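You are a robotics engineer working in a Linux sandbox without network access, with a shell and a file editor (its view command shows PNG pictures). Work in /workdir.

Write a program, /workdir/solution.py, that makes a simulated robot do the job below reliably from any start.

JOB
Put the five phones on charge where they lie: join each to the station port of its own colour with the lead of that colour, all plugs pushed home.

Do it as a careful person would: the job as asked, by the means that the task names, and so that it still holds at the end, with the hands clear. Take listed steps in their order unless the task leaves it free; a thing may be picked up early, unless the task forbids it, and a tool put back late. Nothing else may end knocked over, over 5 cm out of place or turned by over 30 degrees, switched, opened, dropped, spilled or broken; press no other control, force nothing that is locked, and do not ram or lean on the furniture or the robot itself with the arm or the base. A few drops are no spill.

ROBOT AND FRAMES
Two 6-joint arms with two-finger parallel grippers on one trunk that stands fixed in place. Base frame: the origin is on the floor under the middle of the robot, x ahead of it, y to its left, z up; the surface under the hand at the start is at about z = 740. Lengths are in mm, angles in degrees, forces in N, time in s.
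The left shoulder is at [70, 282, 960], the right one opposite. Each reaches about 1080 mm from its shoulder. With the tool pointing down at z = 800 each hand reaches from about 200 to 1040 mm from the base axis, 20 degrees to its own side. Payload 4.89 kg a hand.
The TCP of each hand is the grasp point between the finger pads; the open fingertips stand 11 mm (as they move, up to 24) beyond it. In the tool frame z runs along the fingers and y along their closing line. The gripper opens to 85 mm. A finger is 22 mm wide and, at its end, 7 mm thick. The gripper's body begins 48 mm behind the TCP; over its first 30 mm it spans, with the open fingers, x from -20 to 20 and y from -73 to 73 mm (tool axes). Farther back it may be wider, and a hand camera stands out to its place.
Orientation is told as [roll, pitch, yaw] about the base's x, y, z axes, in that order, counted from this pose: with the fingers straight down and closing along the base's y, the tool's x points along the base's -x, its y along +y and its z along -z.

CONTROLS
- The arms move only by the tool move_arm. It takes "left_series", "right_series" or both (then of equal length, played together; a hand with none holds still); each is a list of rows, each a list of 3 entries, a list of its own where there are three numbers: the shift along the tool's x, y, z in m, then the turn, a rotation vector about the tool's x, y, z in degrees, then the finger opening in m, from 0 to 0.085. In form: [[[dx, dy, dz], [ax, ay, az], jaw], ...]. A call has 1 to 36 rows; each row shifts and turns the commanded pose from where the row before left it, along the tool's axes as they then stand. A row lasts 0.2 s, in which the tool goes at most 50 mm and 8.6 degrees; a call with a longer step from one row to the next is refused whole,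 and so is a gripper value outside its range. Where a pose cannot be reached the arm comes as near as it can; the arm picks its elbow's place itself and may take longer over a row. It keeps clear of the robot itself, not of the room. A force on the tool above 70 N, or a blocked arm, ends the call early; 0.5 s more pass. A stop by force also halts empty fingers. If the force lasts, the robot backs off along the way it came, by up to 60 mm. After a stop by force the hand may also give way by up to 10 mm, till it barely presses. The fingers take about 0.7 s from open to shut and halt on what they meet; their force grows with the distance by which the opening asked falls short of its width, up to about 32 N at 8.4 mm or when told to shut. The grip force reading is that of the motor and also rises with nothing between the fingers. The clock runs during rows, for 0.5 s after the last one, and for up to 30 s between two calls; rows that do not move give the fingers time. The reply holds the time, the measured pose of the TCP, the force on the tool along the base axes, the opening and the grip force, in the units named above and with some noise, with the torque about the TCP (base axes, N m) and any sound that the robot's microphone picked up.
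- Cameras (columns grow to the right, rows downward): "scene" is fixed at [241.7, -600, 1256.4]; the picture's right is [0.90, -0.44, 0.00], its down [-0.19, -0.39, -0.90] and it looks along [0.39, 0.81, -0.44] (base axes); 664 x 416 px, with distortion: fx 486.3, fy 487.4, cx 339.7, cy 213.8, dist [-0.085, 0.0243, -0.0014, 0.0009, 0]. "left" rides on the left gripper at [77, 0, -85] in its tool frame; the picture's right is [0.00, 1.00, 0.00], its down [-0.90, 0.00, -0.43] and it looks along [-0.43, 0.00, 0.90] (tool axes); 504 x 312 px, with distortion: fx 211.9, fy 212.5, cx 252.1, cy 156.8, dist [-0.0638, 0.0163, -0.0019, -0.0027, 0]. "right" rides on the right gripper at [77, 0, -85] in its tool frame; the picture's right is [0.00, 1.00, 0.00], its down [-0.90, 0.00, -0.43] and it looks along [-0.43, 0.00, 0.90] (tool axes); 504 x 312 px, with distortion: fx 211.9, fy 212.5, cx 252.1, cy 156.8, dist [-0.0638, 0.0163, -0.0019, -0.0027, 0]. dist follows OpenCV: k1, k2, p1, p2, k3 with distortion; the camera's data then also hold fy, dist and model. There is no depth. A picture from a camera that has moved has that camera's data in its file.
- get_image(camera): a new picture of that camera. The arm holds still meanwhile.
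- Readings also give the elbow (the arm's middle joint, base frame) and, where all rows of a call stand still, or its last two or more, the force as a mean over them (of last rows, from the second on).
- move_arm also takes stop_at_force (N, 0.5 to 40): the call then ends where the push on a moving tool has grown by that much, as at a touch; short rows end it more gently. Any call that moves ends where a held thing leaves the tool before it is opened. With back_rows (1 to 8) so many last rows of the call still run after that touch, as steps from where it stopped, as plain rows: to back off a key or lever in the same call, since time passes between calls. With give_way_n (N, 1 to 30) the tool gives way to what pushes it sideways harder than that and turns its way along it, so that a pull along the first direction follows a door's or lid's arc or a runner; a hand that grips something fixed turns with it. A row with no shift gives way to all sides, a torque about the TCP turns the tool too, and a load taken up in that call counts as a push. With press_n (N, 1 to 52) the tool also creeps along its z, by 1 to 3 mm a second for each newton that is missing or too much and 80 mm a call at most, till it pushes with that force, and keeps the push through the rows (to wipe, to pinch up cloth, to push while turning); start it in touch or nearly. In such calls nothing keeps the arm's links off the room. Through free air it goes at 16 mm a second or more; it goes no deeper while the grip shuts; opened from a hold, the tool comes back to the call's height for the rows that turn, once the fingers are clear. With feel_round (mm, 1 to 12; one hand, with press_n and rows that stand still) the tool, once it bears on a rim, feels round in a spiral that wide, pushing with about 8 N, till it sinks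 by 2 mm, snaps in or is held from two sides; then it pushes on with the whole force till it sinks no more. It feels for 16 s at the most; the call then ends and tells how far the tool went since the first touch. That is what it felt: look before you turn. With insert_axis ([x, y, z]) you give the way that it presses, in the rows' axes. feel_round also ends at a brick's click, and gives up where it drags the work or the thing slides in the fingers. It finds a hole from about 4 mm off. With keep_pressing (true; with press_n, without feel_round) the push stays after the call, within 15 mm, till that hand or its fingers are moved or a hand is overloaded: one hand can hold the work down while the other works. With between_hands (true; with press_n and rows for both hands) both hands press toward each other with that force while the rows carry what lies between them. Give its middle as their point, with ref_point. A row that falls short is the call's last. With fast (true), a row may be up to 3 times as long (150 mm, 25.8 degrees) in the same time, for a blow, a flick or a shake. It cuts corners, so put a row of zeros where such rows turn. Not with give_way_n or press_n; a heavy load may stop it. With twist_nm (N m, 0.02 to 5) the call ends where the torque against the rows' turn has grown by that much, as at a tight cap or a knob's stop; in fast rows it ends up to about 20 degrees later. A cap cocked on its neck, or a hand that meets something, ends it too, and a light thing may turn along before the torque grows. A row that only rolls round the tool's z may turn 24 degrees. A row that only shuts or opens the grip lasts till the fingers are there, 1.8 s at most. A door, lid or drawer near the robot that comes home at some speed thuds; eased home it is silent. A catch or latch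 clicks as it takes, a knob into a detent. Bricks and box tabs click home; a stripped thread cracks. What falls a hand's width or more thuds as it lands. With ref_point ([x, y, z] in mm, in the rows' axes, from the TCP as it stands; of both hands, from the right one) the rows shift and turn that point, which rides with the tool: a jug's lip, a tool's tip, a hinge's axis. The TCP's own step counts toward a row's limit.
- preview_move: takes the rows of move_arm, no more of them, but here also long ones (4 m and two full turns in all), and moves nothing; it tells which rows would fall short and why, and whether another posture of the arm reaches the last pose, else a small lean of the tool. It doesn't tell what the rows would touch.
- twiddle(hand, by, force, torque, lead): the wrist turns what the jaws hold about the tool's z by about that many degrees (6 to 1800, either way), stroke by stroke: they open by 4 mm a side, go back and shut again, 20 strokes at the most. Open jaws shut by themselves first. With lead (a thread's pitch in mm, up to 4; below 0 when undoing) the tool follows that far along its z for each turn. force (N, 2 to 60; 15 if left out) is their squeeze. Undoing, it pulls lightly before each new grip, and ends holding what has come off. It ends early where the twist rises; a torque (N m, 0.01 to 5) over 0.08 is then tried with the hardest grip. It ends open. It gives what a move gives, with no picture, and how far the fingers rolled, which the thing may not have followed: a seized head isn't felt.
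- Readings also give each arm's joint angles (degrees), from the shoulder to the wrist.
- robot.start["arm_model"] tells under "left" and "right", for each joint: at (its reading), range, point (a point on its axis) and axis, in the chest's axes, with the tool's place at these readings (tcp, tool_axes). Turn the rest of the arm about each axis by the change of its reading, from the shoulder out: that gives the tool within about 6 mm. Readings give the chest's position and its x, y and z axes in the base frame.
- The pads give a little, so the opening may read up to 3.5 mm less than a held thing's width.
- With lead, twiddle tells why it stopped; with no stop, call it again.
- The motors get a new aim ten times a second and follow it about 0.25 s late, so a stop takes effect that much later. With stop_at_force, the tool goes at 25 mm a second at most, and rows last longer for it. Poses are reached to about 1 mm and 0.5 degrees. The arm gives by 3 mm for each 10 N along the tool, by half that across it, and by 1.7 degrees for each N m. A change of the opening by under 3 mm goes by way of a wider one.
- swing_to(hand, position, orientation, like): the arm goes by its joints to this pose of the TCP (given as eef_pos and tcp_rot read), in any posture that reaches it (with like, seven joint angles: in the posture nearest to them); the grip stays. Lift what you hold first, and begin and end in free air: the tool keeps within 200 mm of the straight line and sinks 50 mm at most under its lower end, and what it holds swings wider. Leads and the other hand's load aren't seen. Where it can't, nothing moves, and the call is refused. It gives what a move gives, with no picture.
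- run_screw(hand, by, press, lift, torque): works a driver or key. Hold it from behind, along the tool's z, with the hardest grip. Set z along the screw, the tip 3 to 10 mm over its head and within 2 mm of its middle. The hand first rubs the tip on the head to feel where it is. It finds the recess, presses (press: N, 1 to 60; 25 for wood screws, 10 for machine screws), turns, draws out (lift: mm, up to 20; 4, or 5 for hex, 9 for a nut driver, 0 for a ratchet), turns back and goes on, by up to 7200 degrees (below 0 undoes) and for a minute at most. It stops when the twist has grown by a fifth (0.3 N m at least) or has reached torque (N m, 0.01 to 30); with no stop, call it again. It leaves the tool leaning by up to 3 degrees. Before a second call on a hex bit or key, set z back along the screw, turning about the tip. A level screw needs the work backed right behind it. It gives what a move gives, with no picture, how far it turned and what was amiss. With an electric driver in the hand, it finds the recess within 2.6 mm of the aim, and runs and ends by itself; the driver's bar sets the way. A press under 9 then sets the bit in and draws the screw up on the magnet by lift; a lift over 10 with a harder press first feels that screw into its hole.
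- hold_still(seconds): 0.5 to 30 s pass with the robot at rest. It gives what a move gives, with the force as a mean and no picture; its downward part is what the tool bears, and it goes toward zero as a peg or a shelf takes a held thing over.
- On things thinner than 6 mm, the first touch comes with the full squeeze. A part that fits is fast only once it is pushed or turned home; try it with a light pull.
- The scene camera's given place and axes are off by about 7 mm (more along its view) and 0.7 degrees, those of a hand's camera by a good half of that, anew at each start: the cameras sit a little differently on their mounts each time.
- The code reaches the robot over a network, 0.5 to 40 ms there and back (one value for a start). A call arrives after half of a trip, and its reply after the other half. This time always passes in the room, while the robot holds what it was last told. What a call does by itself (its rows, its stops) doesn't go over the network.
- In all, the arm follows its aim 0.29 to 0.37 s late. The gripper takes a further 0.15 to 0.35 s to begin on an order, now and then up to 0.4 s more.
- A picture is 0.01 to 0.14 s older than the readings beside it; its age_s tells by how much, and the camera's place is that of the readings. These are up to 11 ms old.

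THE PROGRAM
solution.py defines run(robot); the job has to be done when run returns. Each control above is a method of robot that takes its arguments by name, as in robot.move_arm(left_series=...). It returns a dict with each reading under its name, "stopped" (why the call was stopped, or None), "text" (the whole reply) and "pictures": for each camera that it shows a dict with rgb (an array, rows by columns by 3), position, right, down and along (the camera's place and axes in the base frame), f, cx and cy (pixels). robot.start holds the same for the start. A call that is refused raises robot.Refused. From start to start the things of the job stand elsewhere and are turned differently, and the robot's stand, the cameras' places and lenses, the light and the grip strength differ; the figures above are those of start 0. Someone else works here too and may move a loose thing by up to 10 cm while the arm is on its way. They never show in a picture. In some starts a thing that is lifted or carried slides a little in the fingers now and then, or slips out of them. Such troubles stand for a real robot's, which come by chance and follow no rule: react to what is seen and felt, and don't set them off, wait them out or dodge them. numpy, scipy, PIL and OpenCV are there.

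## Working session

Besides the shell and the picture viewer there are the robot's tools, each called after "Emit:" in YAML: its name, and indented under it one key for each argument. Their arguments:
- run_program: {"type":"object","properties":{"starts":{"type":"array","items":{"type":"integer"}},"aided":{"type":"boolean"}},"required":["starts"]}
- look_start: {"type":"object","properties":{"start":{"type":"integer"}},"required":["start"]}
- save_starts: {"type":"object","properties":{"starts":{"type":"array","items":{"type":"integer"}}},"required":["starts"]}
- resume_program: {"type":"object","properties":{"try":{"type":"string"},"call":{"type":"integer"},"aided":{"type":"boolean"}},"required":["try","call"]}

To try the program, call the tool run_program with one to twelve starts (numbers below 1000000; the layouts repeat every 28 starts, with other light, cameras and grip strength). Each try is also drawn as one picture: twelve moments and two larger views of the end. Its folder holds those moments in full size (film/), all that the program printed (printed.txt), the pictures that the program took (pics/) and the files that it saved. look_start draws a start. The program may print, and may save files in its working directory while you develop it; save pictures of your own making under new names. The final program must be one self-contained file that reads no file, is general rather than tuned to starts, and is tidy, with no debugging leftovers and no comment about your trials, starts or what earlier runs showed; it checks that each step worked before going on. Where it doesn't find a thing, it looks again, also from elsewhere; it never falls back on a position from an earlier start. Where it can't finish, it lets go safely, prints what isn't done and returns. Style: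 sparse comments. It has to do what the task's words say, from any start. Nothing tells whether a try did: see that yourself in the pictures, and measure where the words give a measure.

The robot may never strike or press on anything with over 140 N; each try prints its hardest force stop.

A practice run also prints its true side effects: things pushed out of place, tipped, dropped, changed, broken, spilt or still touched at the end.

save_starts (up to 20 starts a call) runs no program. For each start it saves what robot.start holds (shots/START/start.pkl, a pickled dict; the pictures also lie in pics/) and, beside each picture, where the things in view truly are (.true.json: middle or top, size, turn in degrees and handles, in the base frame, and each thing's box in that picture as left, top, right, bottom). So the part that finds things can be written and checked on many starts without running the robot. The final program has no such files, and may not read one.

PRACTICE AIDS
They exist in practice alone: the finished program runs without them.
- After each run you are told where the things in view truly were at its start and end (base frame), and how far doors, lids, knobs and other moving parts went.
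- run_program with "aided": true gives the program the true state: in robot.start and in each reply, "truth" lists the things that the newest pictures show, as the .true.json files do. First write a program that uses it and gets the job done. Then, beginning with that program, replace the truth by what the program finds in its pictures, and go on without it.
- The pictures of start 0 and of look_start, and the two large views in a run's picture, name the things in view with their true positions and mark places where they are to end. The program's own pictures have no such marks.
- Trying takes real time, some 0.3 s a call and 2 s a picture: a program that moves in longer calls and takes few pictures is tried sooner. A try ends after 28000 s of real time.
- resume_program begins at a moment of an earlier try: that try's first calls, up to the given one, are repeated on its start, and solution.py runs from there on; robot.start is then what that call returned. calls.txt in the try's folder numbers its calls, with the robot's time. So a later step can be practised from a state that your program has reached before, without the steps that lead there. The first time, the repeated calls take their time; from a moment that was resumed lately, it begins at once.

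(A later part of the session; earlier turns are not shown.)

View /workdir/v/chk27.png

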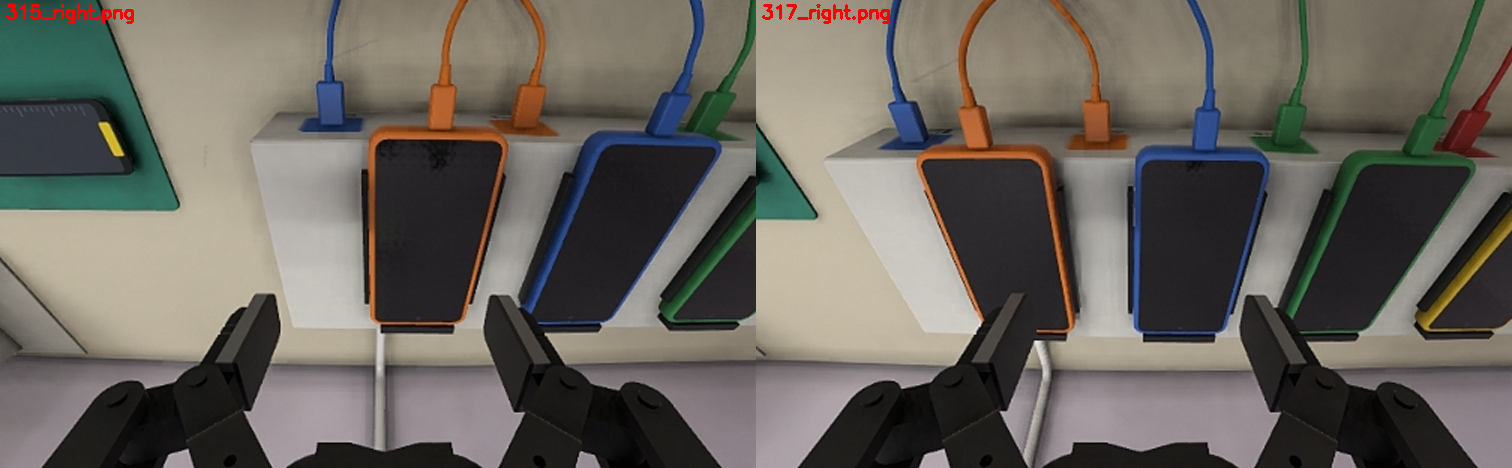

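```bash
cd /workdir && python3 - <<'E'
import glob,os
def segs(d):
    rows=[l.split() for l in open(d+'/calls.txt') if l.strip() and l.split()[0].isdigit()]
    t=[float(r[1]) for r in rows]; k=[r[3] for r in rows]; out=[];cur=[];t0=0
    for i in range(len(rows)):
        if k[i]=='get_image':
            if cur: out.append((t0,cur))
            cur=[];t0=t[i]
        else: cur.append(round(t[i]-(t[i-1] if i else 0),1))
    return out+[(t0,cur)]
for r in ('027_start900019','027_start7023','027_start333323'):
    print(r)
    for t0,s in segs('runs/'+r):
        if len(s)>7 and t0<400: print('  %.0f'%t0,s)
print('short carries (8-10 calls), all 36 tries')
for d in sorted(glob.glob('runs/02[567]_*')):
    for t0,s in segs(d):
        if 8<=len(s)<=10: print(' ',os.path.basename(d),'%.0f'%t0,s)
E
```

```text
027_start900019
  82 [3.7, 3.5, 4.0, 1.5, 2.0, 1.1, 2.1, 2.2, 2.2, 1.9, 1.4, 2.6, 2.5]
  125 [3.7, 4.0, 4.1, 1.4, 1.3, 1.2, 1.5, 3.8]
  157 [3.7, 3.5, 4.0, 1.5, 1.8, 1.1, 1.0, 2.1, 2.2, 2.3, 1.9, 1.2, 2.3]
  196 [3.8, 5.2, 4.1, 1.6, 1.6, 1.5, 1.4, 3.9]
  230 [3.7, 3.5, 4.0, 1.5, 2.1, 1.0, 2.0, 2.3, 2.2, 1.9, 1.2, 2.7]
  278 [4.5, 6.1, 4.0, 1.5, 2.0, 2.1, 2.2, 2.3, 1.8, 1.5, 2.0]
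  330 [4.4, 7.0, 4.1, 1.6, 1.3, 1.4, 1.5, 4.0]
  368 [4.5, 5.1, 4.0, 1.5, 1.8, 2.1, 1.4, 1.5, 2.0, 4.0, 2.3, 1.8, 1.3, 1.8]
027_start7023
  73 [3.8, 3.5, 4.1, 1.6, 1.9, 1.1, 2.1, 2.3, 2.4, 2.1, 1.5, 3.1, 2.3]
  118 [3.8, 3.5, 4.1, 1.5, 1.9, 1.2, 1.1, 2.1, 2.1, 2.3, 2.3, 2.0, 1.5, 2.4]
  184 [3.8, 3.7, 4.1, 1.8, 1.3, 1.5, 1.5, 3.9]
  234 [3.8, 5.3, 4.1, 1.7, 1.4, 1.5, 1.3, 3.9]
  284 [3.6, 3.9, 4.1, 1.5, 2.2, 2.1, 2.3, 2.3, 1.9, 1.5, 3.6]
  324 [4.6, 5.9, 4.2, 1.5, 1.9, 1.1, 1.1, 2.1, 2.1, 2.4, 2.3, 2.3, 1.5, 3.0]
  371 [4.5, 6.4, 4.1, 1.5, 2.0, 1.1, 2.1, 2.1, 2.3, 2.3, 1.8, 1.3, 1.9]
027_start333323
  82 [3.8, 3.5, 4.0, 1.5, 1.8, 1.0, 2.1, 2.2, 2.3, 1.6, 1.5, 3.0, 3.0]
  127 [3.8, 5.1, 4.0, 1.6, 1.6, 1.4, 1.5, 3.8]
  163 [3.7, 3.5, 4.0, 1.5, 2.0, 1.0, 2.1, 2.2, 2.3, 1.8, 1.3, 2.0]
  202 [3.7, 3.9, 4.0, 1.5, 1.8, 1.1, 2.0, 2.2, 2.3, 1.8, 1.3, 2.4]
  241 [2.2, 1.5, 1.6, 3.5, 3.4, 4.1, 1.2, 1.3, 1.4, 1.2, 3.4, 2.9]
  282 [4.5, 5.9, 4.2, 1.5, 1.8, 1.1, 2.0, 2.2, 2.3, 1.8, 1.5, 2.0]
  327 [4.1, 3.4, 4.1, 1.5, 2.0, 1.0, 2.1, 2.2, 2.3, 1.8, 1.3, 3.4, 2.6]
  372 [5.3, 1.0, 1.9, 2.0, 2.3, 2.2, 1.9, 1.2, 1.7]
short carries (8-10 calls), all 36 tries
  025_start5600 158 [3.7, 4.7, 4.1, 1.7, 1.3, 1.5, 1.4, 3.9]
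  025_start5600 349 [5.6, 1.1, 1.8, 1.1, 2.1, 2.2, 2.3, 1.9, 1.3, 1.7]
  025_start5600 384 [5.2, 1.0, 1.9, 2.1, 2.3, 2.2, 1.7, 1.3, 2.1]
  025_start5600 455 [5.2, 1.0, 1.9, 2.1, 2.0, 2.3, 2.3, 2.1, 1.5, 1.7]
  025_start5608 77 [3.8, 4.1, 4.1, 1.7, 1.6, 1.5, 1.3, 3.9, 2.3]
  025_start5608 207 [3.7, 4.1, 4.2, 1.6, 1.4, 1.5, 1.3, 3.9]
  025_start5608 403 [5.0, 1.1, 1.9, 2.1, 2.3, 2.3, 1.9, 1.3, 2.1]
  025_start5608 520 [5.2, 1.1, 1.9, 2.1, 2.3, 2.3, 2.0, 1.3, 1.7]
  025_start7000 161 [3.8, 4.7, 4.2, 1.7, 1.6, 1.3, 1.5, 3.9]
  025_start7000 356 [5.6, 1.1, 2.1, 2.2, 2.3, 2.3, 1.9, 1.4, 1.7]
  025_start7000 390 [5.2, 1.1, 2.0, 1.1, 2.1, 2.3, 2.4, 1.9, 1.5, 2.2]
  025_start7000 465 [5.2, 1.1, 1.9, 1.1, 2.2, 2.3, 2.3, 2.1, 1.6, 1.7]
  025_start7000 502 [4.8, 1.2, 1.9, 2.1, 2.4, 2.3, 2.1, 1.6, 1.7]
  025_start7001 78 [3.7, 5.0, 4.2, 1.6, 1.2, 1.4, 1.2, 3.9]
  025_start7001 336 [5.3, 1.0, 1.8, 1.1, 2.0, 2.2, 2.2, 2.0, 1.2, 1.6]
  025_start7001 371 [5.3, 1.0, 1.9, 2.0, 2.0, 2.2, 2.2, 1.8, 1.4, 2.0]
  025_start7001 444 [5.1, 1.0, 1.8, 2.0, 2.2, 2.2, 2.1, 1.2, 1.6]
  025_start7001 477 [5.1, 1.0, 1.8, 2.0, 2.3, 2.2, 2.0, 1.2, 1.6]
  025_start7002 69 [3.7, 5.1, 4.0, 1.7, 1.3, 1.5, 1.2, 3.9, 2.5]
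  025_start7002 198 [3.7, 4.5, 4.1, 1.6, 1.6, 1.5, 1.3, 3.8]
  025_start7002 446 [5.5, 1.1, 1.9, 2.0, 2.3, 2.3, 1.9, 1.2, 3.1, 2.8]
  025_start7003 160 [3.7, 4.2, 4.0, 1.6, 1.3, 1.4, 1.4, 3.8]
  025_start7003 359 [5.1, 1.1, 2.0, 2.0, 2.2, 2.3, 1.6, 1.2, 2.1]
  025_start7003 431 [5.1, 1.0, 2.1, 1.0, 2.0, 2.2, 2.2, 1.9, 1.4, 1.7]
  025_start7003 465 [5.1, 1.0, 2.0, 2.1, 2.2, 2.2, 1.8, 1.3, 1.6]
  025_start7004 150 [3.7, 4.4, 4.1, 1.7, 1.3, 1.7, 1.5, 3.9]
  025_start7004 307 [5.4, 1.1, 2.1, 2.1, 2.3, 2.3, 2.0, 1.3, 1.7]
  025_start7004 341 [4.9, 1.1, 1.9, 2.2, 2.2, 2.3, 2.0, 1.3, 2.1]
  025_start7004 375 [5.6, 1.1, 1.9, 1.1, 2.1, 2.3, 2.3, 1.8, 1.5, 2.1]
  025_start7004 410 [5.4, 1.1, 1.9, 1.1, 2.1, 2.3, 2.3, 2.0, 1.3, 1.7]
  025_start7005 110 [3.7, 4.6, 4.1, 1.6, 1.4, 1.5, 1.4, 3.8]
  025_start7005 190 [3.7, 5.7, 4.0, 1.7, 1.5, 1.4, 1.3, 3.8, 2.4]
  025_start7005 358 [5.2, 1.0, 1.8, 1.1, 2.0, 2.2, 2.2, 2.1, 1.4, 2.3]
  025_start7005 392 [5.1, 1.0, 2.0, 1.1, 2.0, 2.2, 2.3, 1.8, 1.3, 2.0]
  025_start7005 426 [5.5, 1.0, 1.8, 2.1, 2.2, 2.2, 1.9, 1.2, 3.7, 2.6]
  025_start7005 502 [4.9, 1.1, 2.0, 1.0, 2.1, 2.2, 2.2, 1.9, 1.4, 1.7]
  025_start7006 146 [3.8, 4.7, 4.1, 1.7, 1.5, 1.4, 1.3, 3.9]
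  025_start7007 165 [3.8, 5.5, 4.1, 1.6, 1.3, 1.5, 1.3, 3.9]
  025_start7007 325 [5.2, 1.1, 2.1, 2.1, 2.2, 2.3, 2.1, 1.3, 1.7]
  025_start7008 74 [3.6, 4.1, 4.0, 1.6, 1.6, 1.2, 1.4, 3.8, 3.0]
  025_start7008 207 [3.7, 4.1, 4.0, 1.6, 1.2, 1.4, 1.4, 3.8]
  025_start7009 167 [3.7, 5.3, 4.1, 1.6, 1.5, 1.3, 1.2, 3.9]
  025_start7009 326 [5.4, 1.0, 1.9, 2.1, 2.0, 2.3, 2.3, 1.8, 1.3, 1.7]
  025_start7009 361 [5.5, 1.1, 1.8, 2.1, 2.2, 2.3, 1.9, 1.3, 2.0]
  025_start7009 442 [5.1, 1.1, 1.8, 1.1, 2.0, 2.3, 2.3, 1.9, 1.2, 1.7]
  026_start7010 204 [3.8, 4.5, 4.1, 1.7, 1.2, 1.5, 1.3, 3.9]
  026_start7010 322 [4.0, 1.0, 2.1, 2.1, 2.3, 2.3, 1.7, 1.3, 1.7]
  026_start7010 430 [5.2, 1.1, 1.8, 1.1, 2.1, 2.3, 2.3, 1.9, 1.3, 1.6]
  026_start7010 464 [5.1, 1.1, 1.9, 1.1, 2.0, 2.3, 2.3, 2.1, 1.3, 1.7]
  026_start7011 123 [3.7, 5.1, 4.0, 1.7, 1.3, 1.5, 1.2, 3.9]
  026_start7011 282 [3.8, 5.0, 4.1, 1.6, 1.3, 1.2, 1.5, 3.8, 2.0]
  026_start7011 410 [5.3, 1.1, 1.8, 1.1, 2.0, 2.2, 2.3, 1.9, 1.2, 2.3]
  026_start7011 444 [5.3, 1.0, 1.9, 2.0, 2.2, 2.3, 1.8, 1.3, 2.0]
  026_start7011 477 [5.3, 1.1, 2.0, 2.1, 2.2, 2.2, 1.9, 1.2, 3.2, 2.9]
  026_start7011 508 [2.1, 1.5, 1.6, 3.7, 1.4, 1.7, 1.4, 1.5, 3.8]
  026_start7011 710 [5.5, 1.0, 1.9, 2.0, 2.2, 2.3, 1.9, 1.2, 1.6]
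  026_start7012 161 [3.8, 4.1, 4.2, 1.7, 1.3, 1.5, 1.3, 4.0]
  026_start7012 194 [3.8, 5.5, 4.2, 1.7, 1.3, 1.5, 1.3, 4.0]
  026_start7013 152 [3.8, 4.9, 4.1, 1.7, 1.3, 1.5, 1.5, 3.9]
  026_start7013 349 [5.2, 1.1, 2.1, 2.1, 2.3, 2.3, 1.9, 1.3, 2.1]
  026_start7013 462 [5.4, 1.1, 1.9, 2.1, 2.3, 2.3, 1.9, 1.5, 3.1, 3.4]
  026_start7014 283 [5.5, 1.1, 2.1, 1.1, 2.1, 2.3, 2.3, 2.3, 1.3, 1.7]
  026_start7014 356 [5.2, 1.1, 1.9, 2.1, 2.3, 2.3, 2.1, 1.3, 2.9, 2.7]
  026_start7014 429 [5.1, 1.1, 1.9, 2.1, 2.3, 2.3, 1.7, 1.5, 1.7]
  026_start7015 125 [3.9, 5.3, 4.2, 1.7, 1.5, 1.6, 1.3, 4.0]
  026_start7015 332 [5.3, 1.1, 1.9, 1.2, 2.1, 2.3, 2.4, 2.4, 1.3, 1.7]
  026_start7015 445 [5.2, 1.2, 2.1, 1.1, 2.2, 2.3, 2.4, 2.1, 1.4, 1.7]
  026_start7015 480 [5.2, 1.1, 2.0, 2.1, 2.3, 2.4, 2.2, 1.5, 1.7]
  026_start7016 147 [3.7, 5.1, 4.1, 1.7, 1.3, 1.5, 1.5, 3.8]
  026_start7016 310 [5.1, 1.1, 2.0, 2.1, 2.1, 2.3, 2.3, 1.9, 1.5, 2.3]
  026_start7016 467 [5.2, 1.0, 2.1, 1.1, 2.1, 2.2, 2.3, 1.9, 1.5, 1.7]
  026_start7017 148 [3.7, 3.4, 4.0, 1.7, 1.6, 1.2, 1.4, 3.8]
  026_start7017 301 [5.5, 1.0, 1.8, 2.0, 2.2, 2.2, 1.8, 1.4, 1.8]
  026_start7017 369 [5.3, 1.0, 1.8, 2.0, 2.2, 2.2, 2.0, 1.2, 3.7, 3.0]
  026_start7017 407 [5.3, 1.0, 1.8, 2.0, 2.2, 2.2, 1.9, 1.4, 1.6]
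  026_start7017 441 [4.5, 1.0, 1.8, 2.0, 2.2, 2.2, 1.8, 1.4, 1.7]
  026_start7018 266 [5.4, 1.0, 1.8, 2.0, 2.3, 2.2, 1.7, 1.2, 1.6]
  026_start7018 298 [5.1, 1.1, 1.8, 2.0, 2.2, 2.3, 1.8, 1.3, 2.0]
  026_start7018 406 [5.5, 1.0, 1.8, 2.1, 2.2, 2.2, 1.9, 1.2, 1.6]
  026_start7019 114 [3.8, 3.9, 4.1, 1.7, 1.7, 1.9, 1.3, 3.9]
  026_start7019 443 [5.2, 1.1, 1.9, 1.1, 2.1, 2.3, 2.3, 1.9, 1.3, 1.7]
  026_start7019 477 [5.2, 1.0, 2.2, 1.1, 2.1, 2.3, 2.3, 1.9, 1.3, 1.7]
  026_start7020 157 [3.8, 4.0, 4.1, 1.7, 1.3, 1.5, 1.3, 3.9]
  026_start7021 392 [5.4, 1.1, 1.8, 2.1, 2.3, 2.3, 1.9, 1.3, 1.7]
  026_start7021 425 [5.1, 1.1, 2.1, 2.1, 2.3, 2.2, 1.9, 1.5, 1.7]
  027_start123456 216 [3.7, 4.3, 5.0, 1.6, 1.6, 1.8, 1.3, 3.9]
  027_start123456 369 [5.5, 1.1, 1.8, 1.1, 2.1, 2.2, 2.3, 1.9, 1.2, 1.7]
  027_start123456 403 [5.1, 1.1, 1.9, 1.0, 2.1, 2.2, 2.3, 2.1, 1.4, 2.1]
  027_start123456 439 [5.5, 1.1, 2.0, 2.1, 2.2, 2.3, 1.9, 1.4, 2.1]
  027_start123456 473 [5.4, 1.0, 1.9, 2.1, 2.2, 2.3, 1.9, 1.2, 1.7]
  027_start250015 162 [3.6, 4.2, 4.2, 1.6, 1.5, 1.3, 1.2, 3.8]
  027_start250015 485 [5.3, 1.0, 1.8, 1.9, 2.2, 2.2, 1.8, 1.4, 1.6]
  027_start333323 127 [3.8, 5.1, 4.0, 1.6, 1.6, 1.4, 1.5, 3.8]
  027_start333323 372 [5.3, 1.0, 1.9, 2.0, 2.3, 2.2, 1.9, 1.2, 1.7]
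  027_start333323 440 [5.5, 1.1, 1.9, 2.0, 2.2, 2.3, 1.8, 1.3, 3.9, 3.0]
  027_start333323 519 [5.1, 1.1, 1.8, 2.1, 2.2, 2.2, 1.9, 1.2, 1.7]
  027_start480209 169 [3.7, 5.3, 4.1, 1.6, 1.6, 1.5, 1.3, 3.9]
  027_start480209 366 [5.5, 1.1, 2.0, 2.1, 2.1, 2.3, 2.2, 1.9, 1.5, 2.1]
  027_start480209 402 [5.2, 1.1, 2.1, 2.0, 2.3, 2.3, 1.7, 1.4, 2.9, 2.7]
  027_start654321 157 [3.7, 3.6, 4.1, 1.7, 1.6, 1.3, 1.3, 3.9]
  027_start654321 312 [5.5, 1.1, 1.9, 1.2, 2.1, 2.3, 2.3, 1.9, 1.5, 1.7]
  027_start654321 347 [5.2, 1.1, 2.1, 2.1, 2.4, 2.3, 2.5, 1.3, 2.1]
  027_start654321 421 [5.4, 1.1, 1.9, 1.1, 2.1, 2.3, 2.4, 2.3, 1.5, 1.7]
  027_start7022 155 [3.8, 5.1, 4.1, 1.7, 1.3, 1.5, 1.5, 3.9]
  027_start7022 316 [5.4, 1.1, 2.1, 1.1, 2.1, 2.2, 2.3, 1.9, 1.3, 1.7]
  027_start7022 350 [4.9, 1.3, 1.9, 2.0, 2.3, 2.3, 1.9, 1.3, 2.1]
  027_start7023 184 [3.8, 3.7, 4.1, 1.8, 1.3, 1.5, 1.5, 3.9]
  027_start7023 234 [3.8, 5.3, 4.1, 1.7, 1.4, 1.5, 1.3, 3.9]
  027_start7023 418 [5.4, 1.1, 2.0, 2.1, 2.1, 2.3, 2.3, 1.8, 1.3, 1.7]
  027_start7023 531 [5.5, 1.1, 2.1, 2.1, 2.3, 2.3, 2.0, 1.3, 3.1, 2.9]
  027_start7024 147 [3.7, 4.9, 4.0, 1.7, 1.6, 1.4, 1.5, 3.8]
  027_start7024 299 [5.0, 1.1, 1.9, 2.0, 2.3, 2.2, 1.7, 1.3, 1.6]
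  027_start7024 331 [5.1, 1.1, 1.8, 2.1, 2.2, 2.3, 1.9, 1.2, 2.1]
  027_start7025 158 [3.6, 3.6, 4.0, 1.6, 1.5, 1.4, 1.2, 3.8]
  027_start7025 309 [5.6, 1.0, 1.8, 1.0, 2.0, 2.2, 2.2, 1.8, 1.2, 1.6]
  027_start7026 118 [3.7, 3.8, 4.1, 1.7, 1.3, 1.5, 1.3, 3.8]
  027_start7026 197 [3.8, 5.5, 4.1, 1.7, 1.5, 1.5, 1.3, 3.9, 2.7]
  027_start7026 370 [5.2, 1.1, 1.9, 2.1, 2.3, 2.3, 1.7, 1.3, 1.7]
  027_start7026 517 [5.1, 1.1, 1.9, 1.1, 2.1, 2.3, 2.3, 2.4, 1.5, 1.8]
  027_start7027 167 [3.7, 5.8, 4.0, 1.6, 1.4, 1.4, 1.2, 3.8]
  027_start7027 322 [5.2, 1.1, 2.0, 1.0, 2.0, 2.2, 2.1, 1.9, 1.2, 1.6]
  027_start7027 355 [5.5, 1.0, 1.8, 2.0, 2.2, 2.2, 2.0, 1.2, 2.0]
  027_start7027 388 [4.9, 1.0, 1.8, 2.0, 2.2, 2.2, 1.7, 1.4, 2.8, 3.0]
  027_start7027 469 [5.1, 1.0, 1.8, 2.0, 2.0, 2.2, 2.2, 1.8, 1.2, 1.6]
  027_start900019 125 [3.7, 4.0, 4.1, 1.4, 1.3, 1.2, 1.5, 3.8]
  027_start900019 196 [3.8, 5.2, 4.1, 1.6, 1.6, 1.5, 1.4, 3.9]
  027_start900019 330 [4.4, 7.0, 4.1, 1.6, 1.3, 1.4, 1.5, 4.0]
  027_start900019 575 [5.3, 1.0, 1.9, 2.0, 2.3, 2.2, 2.1, 1.4, 2.3]
```

View /workdir/runs/027_start900019/film.png

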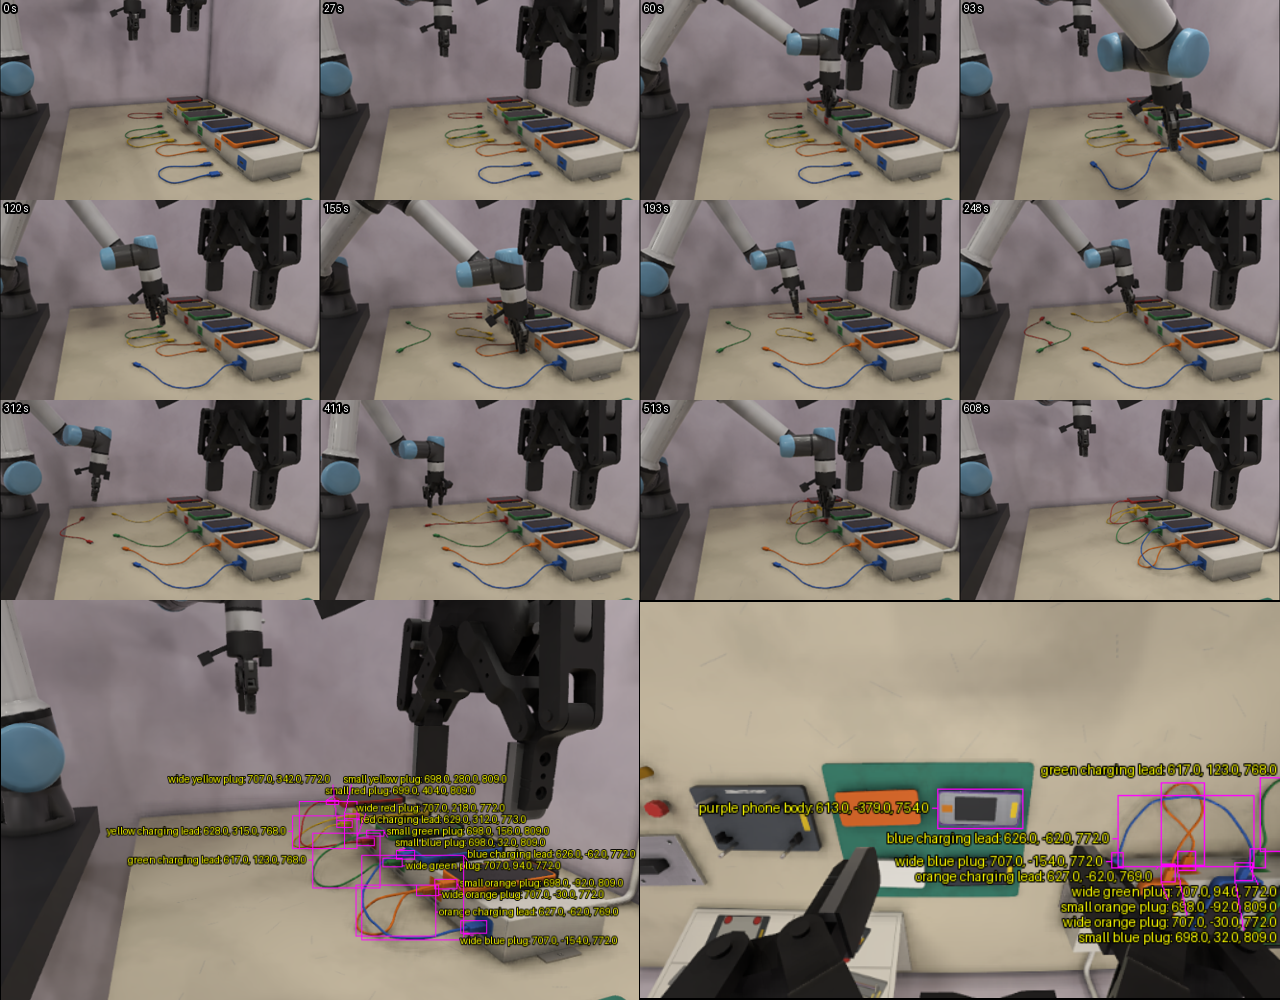

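View /workdir/runs/027_start7023/film.png

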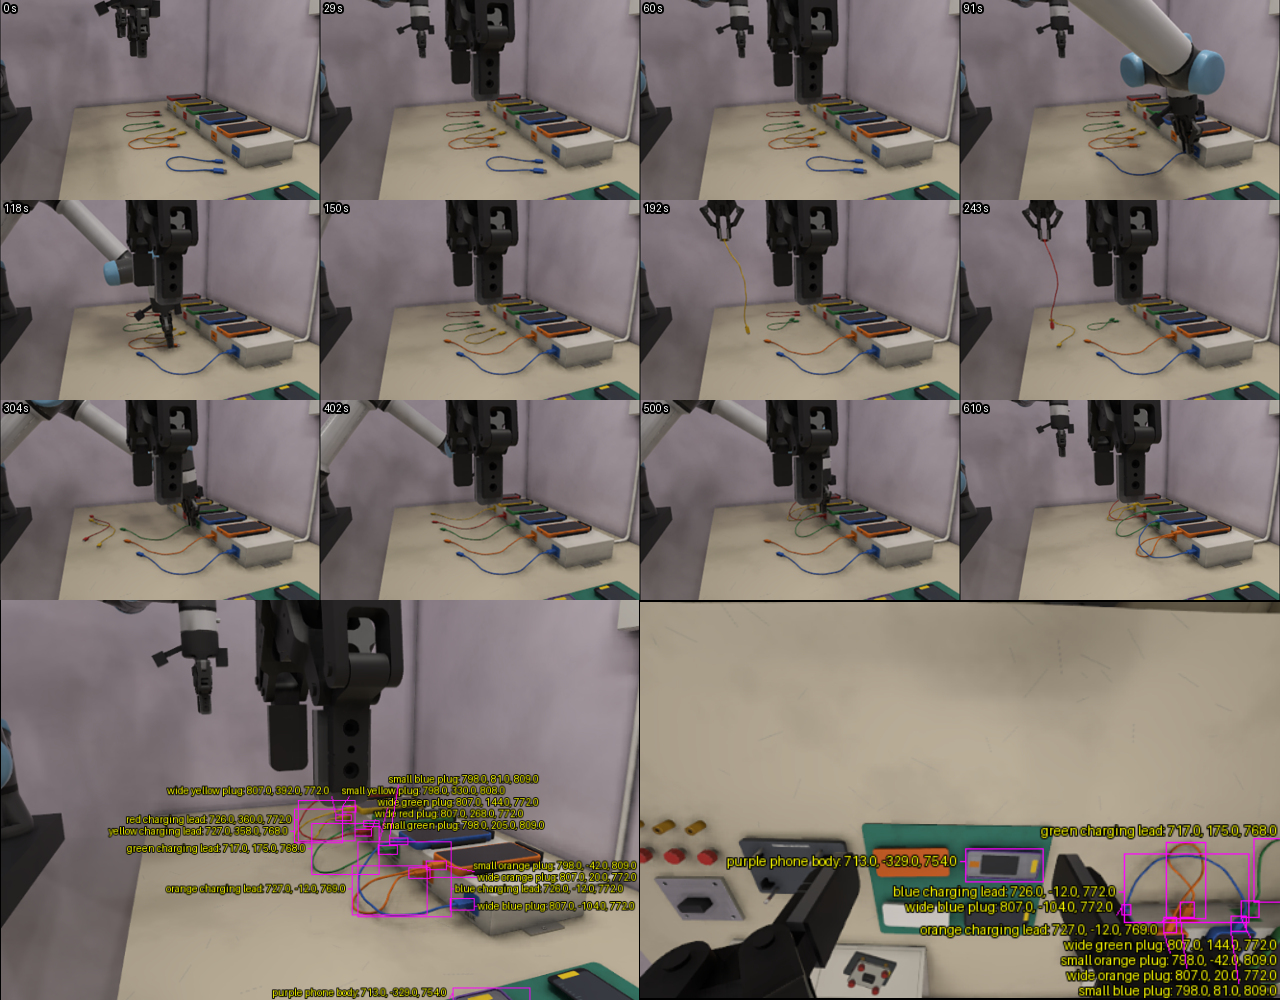

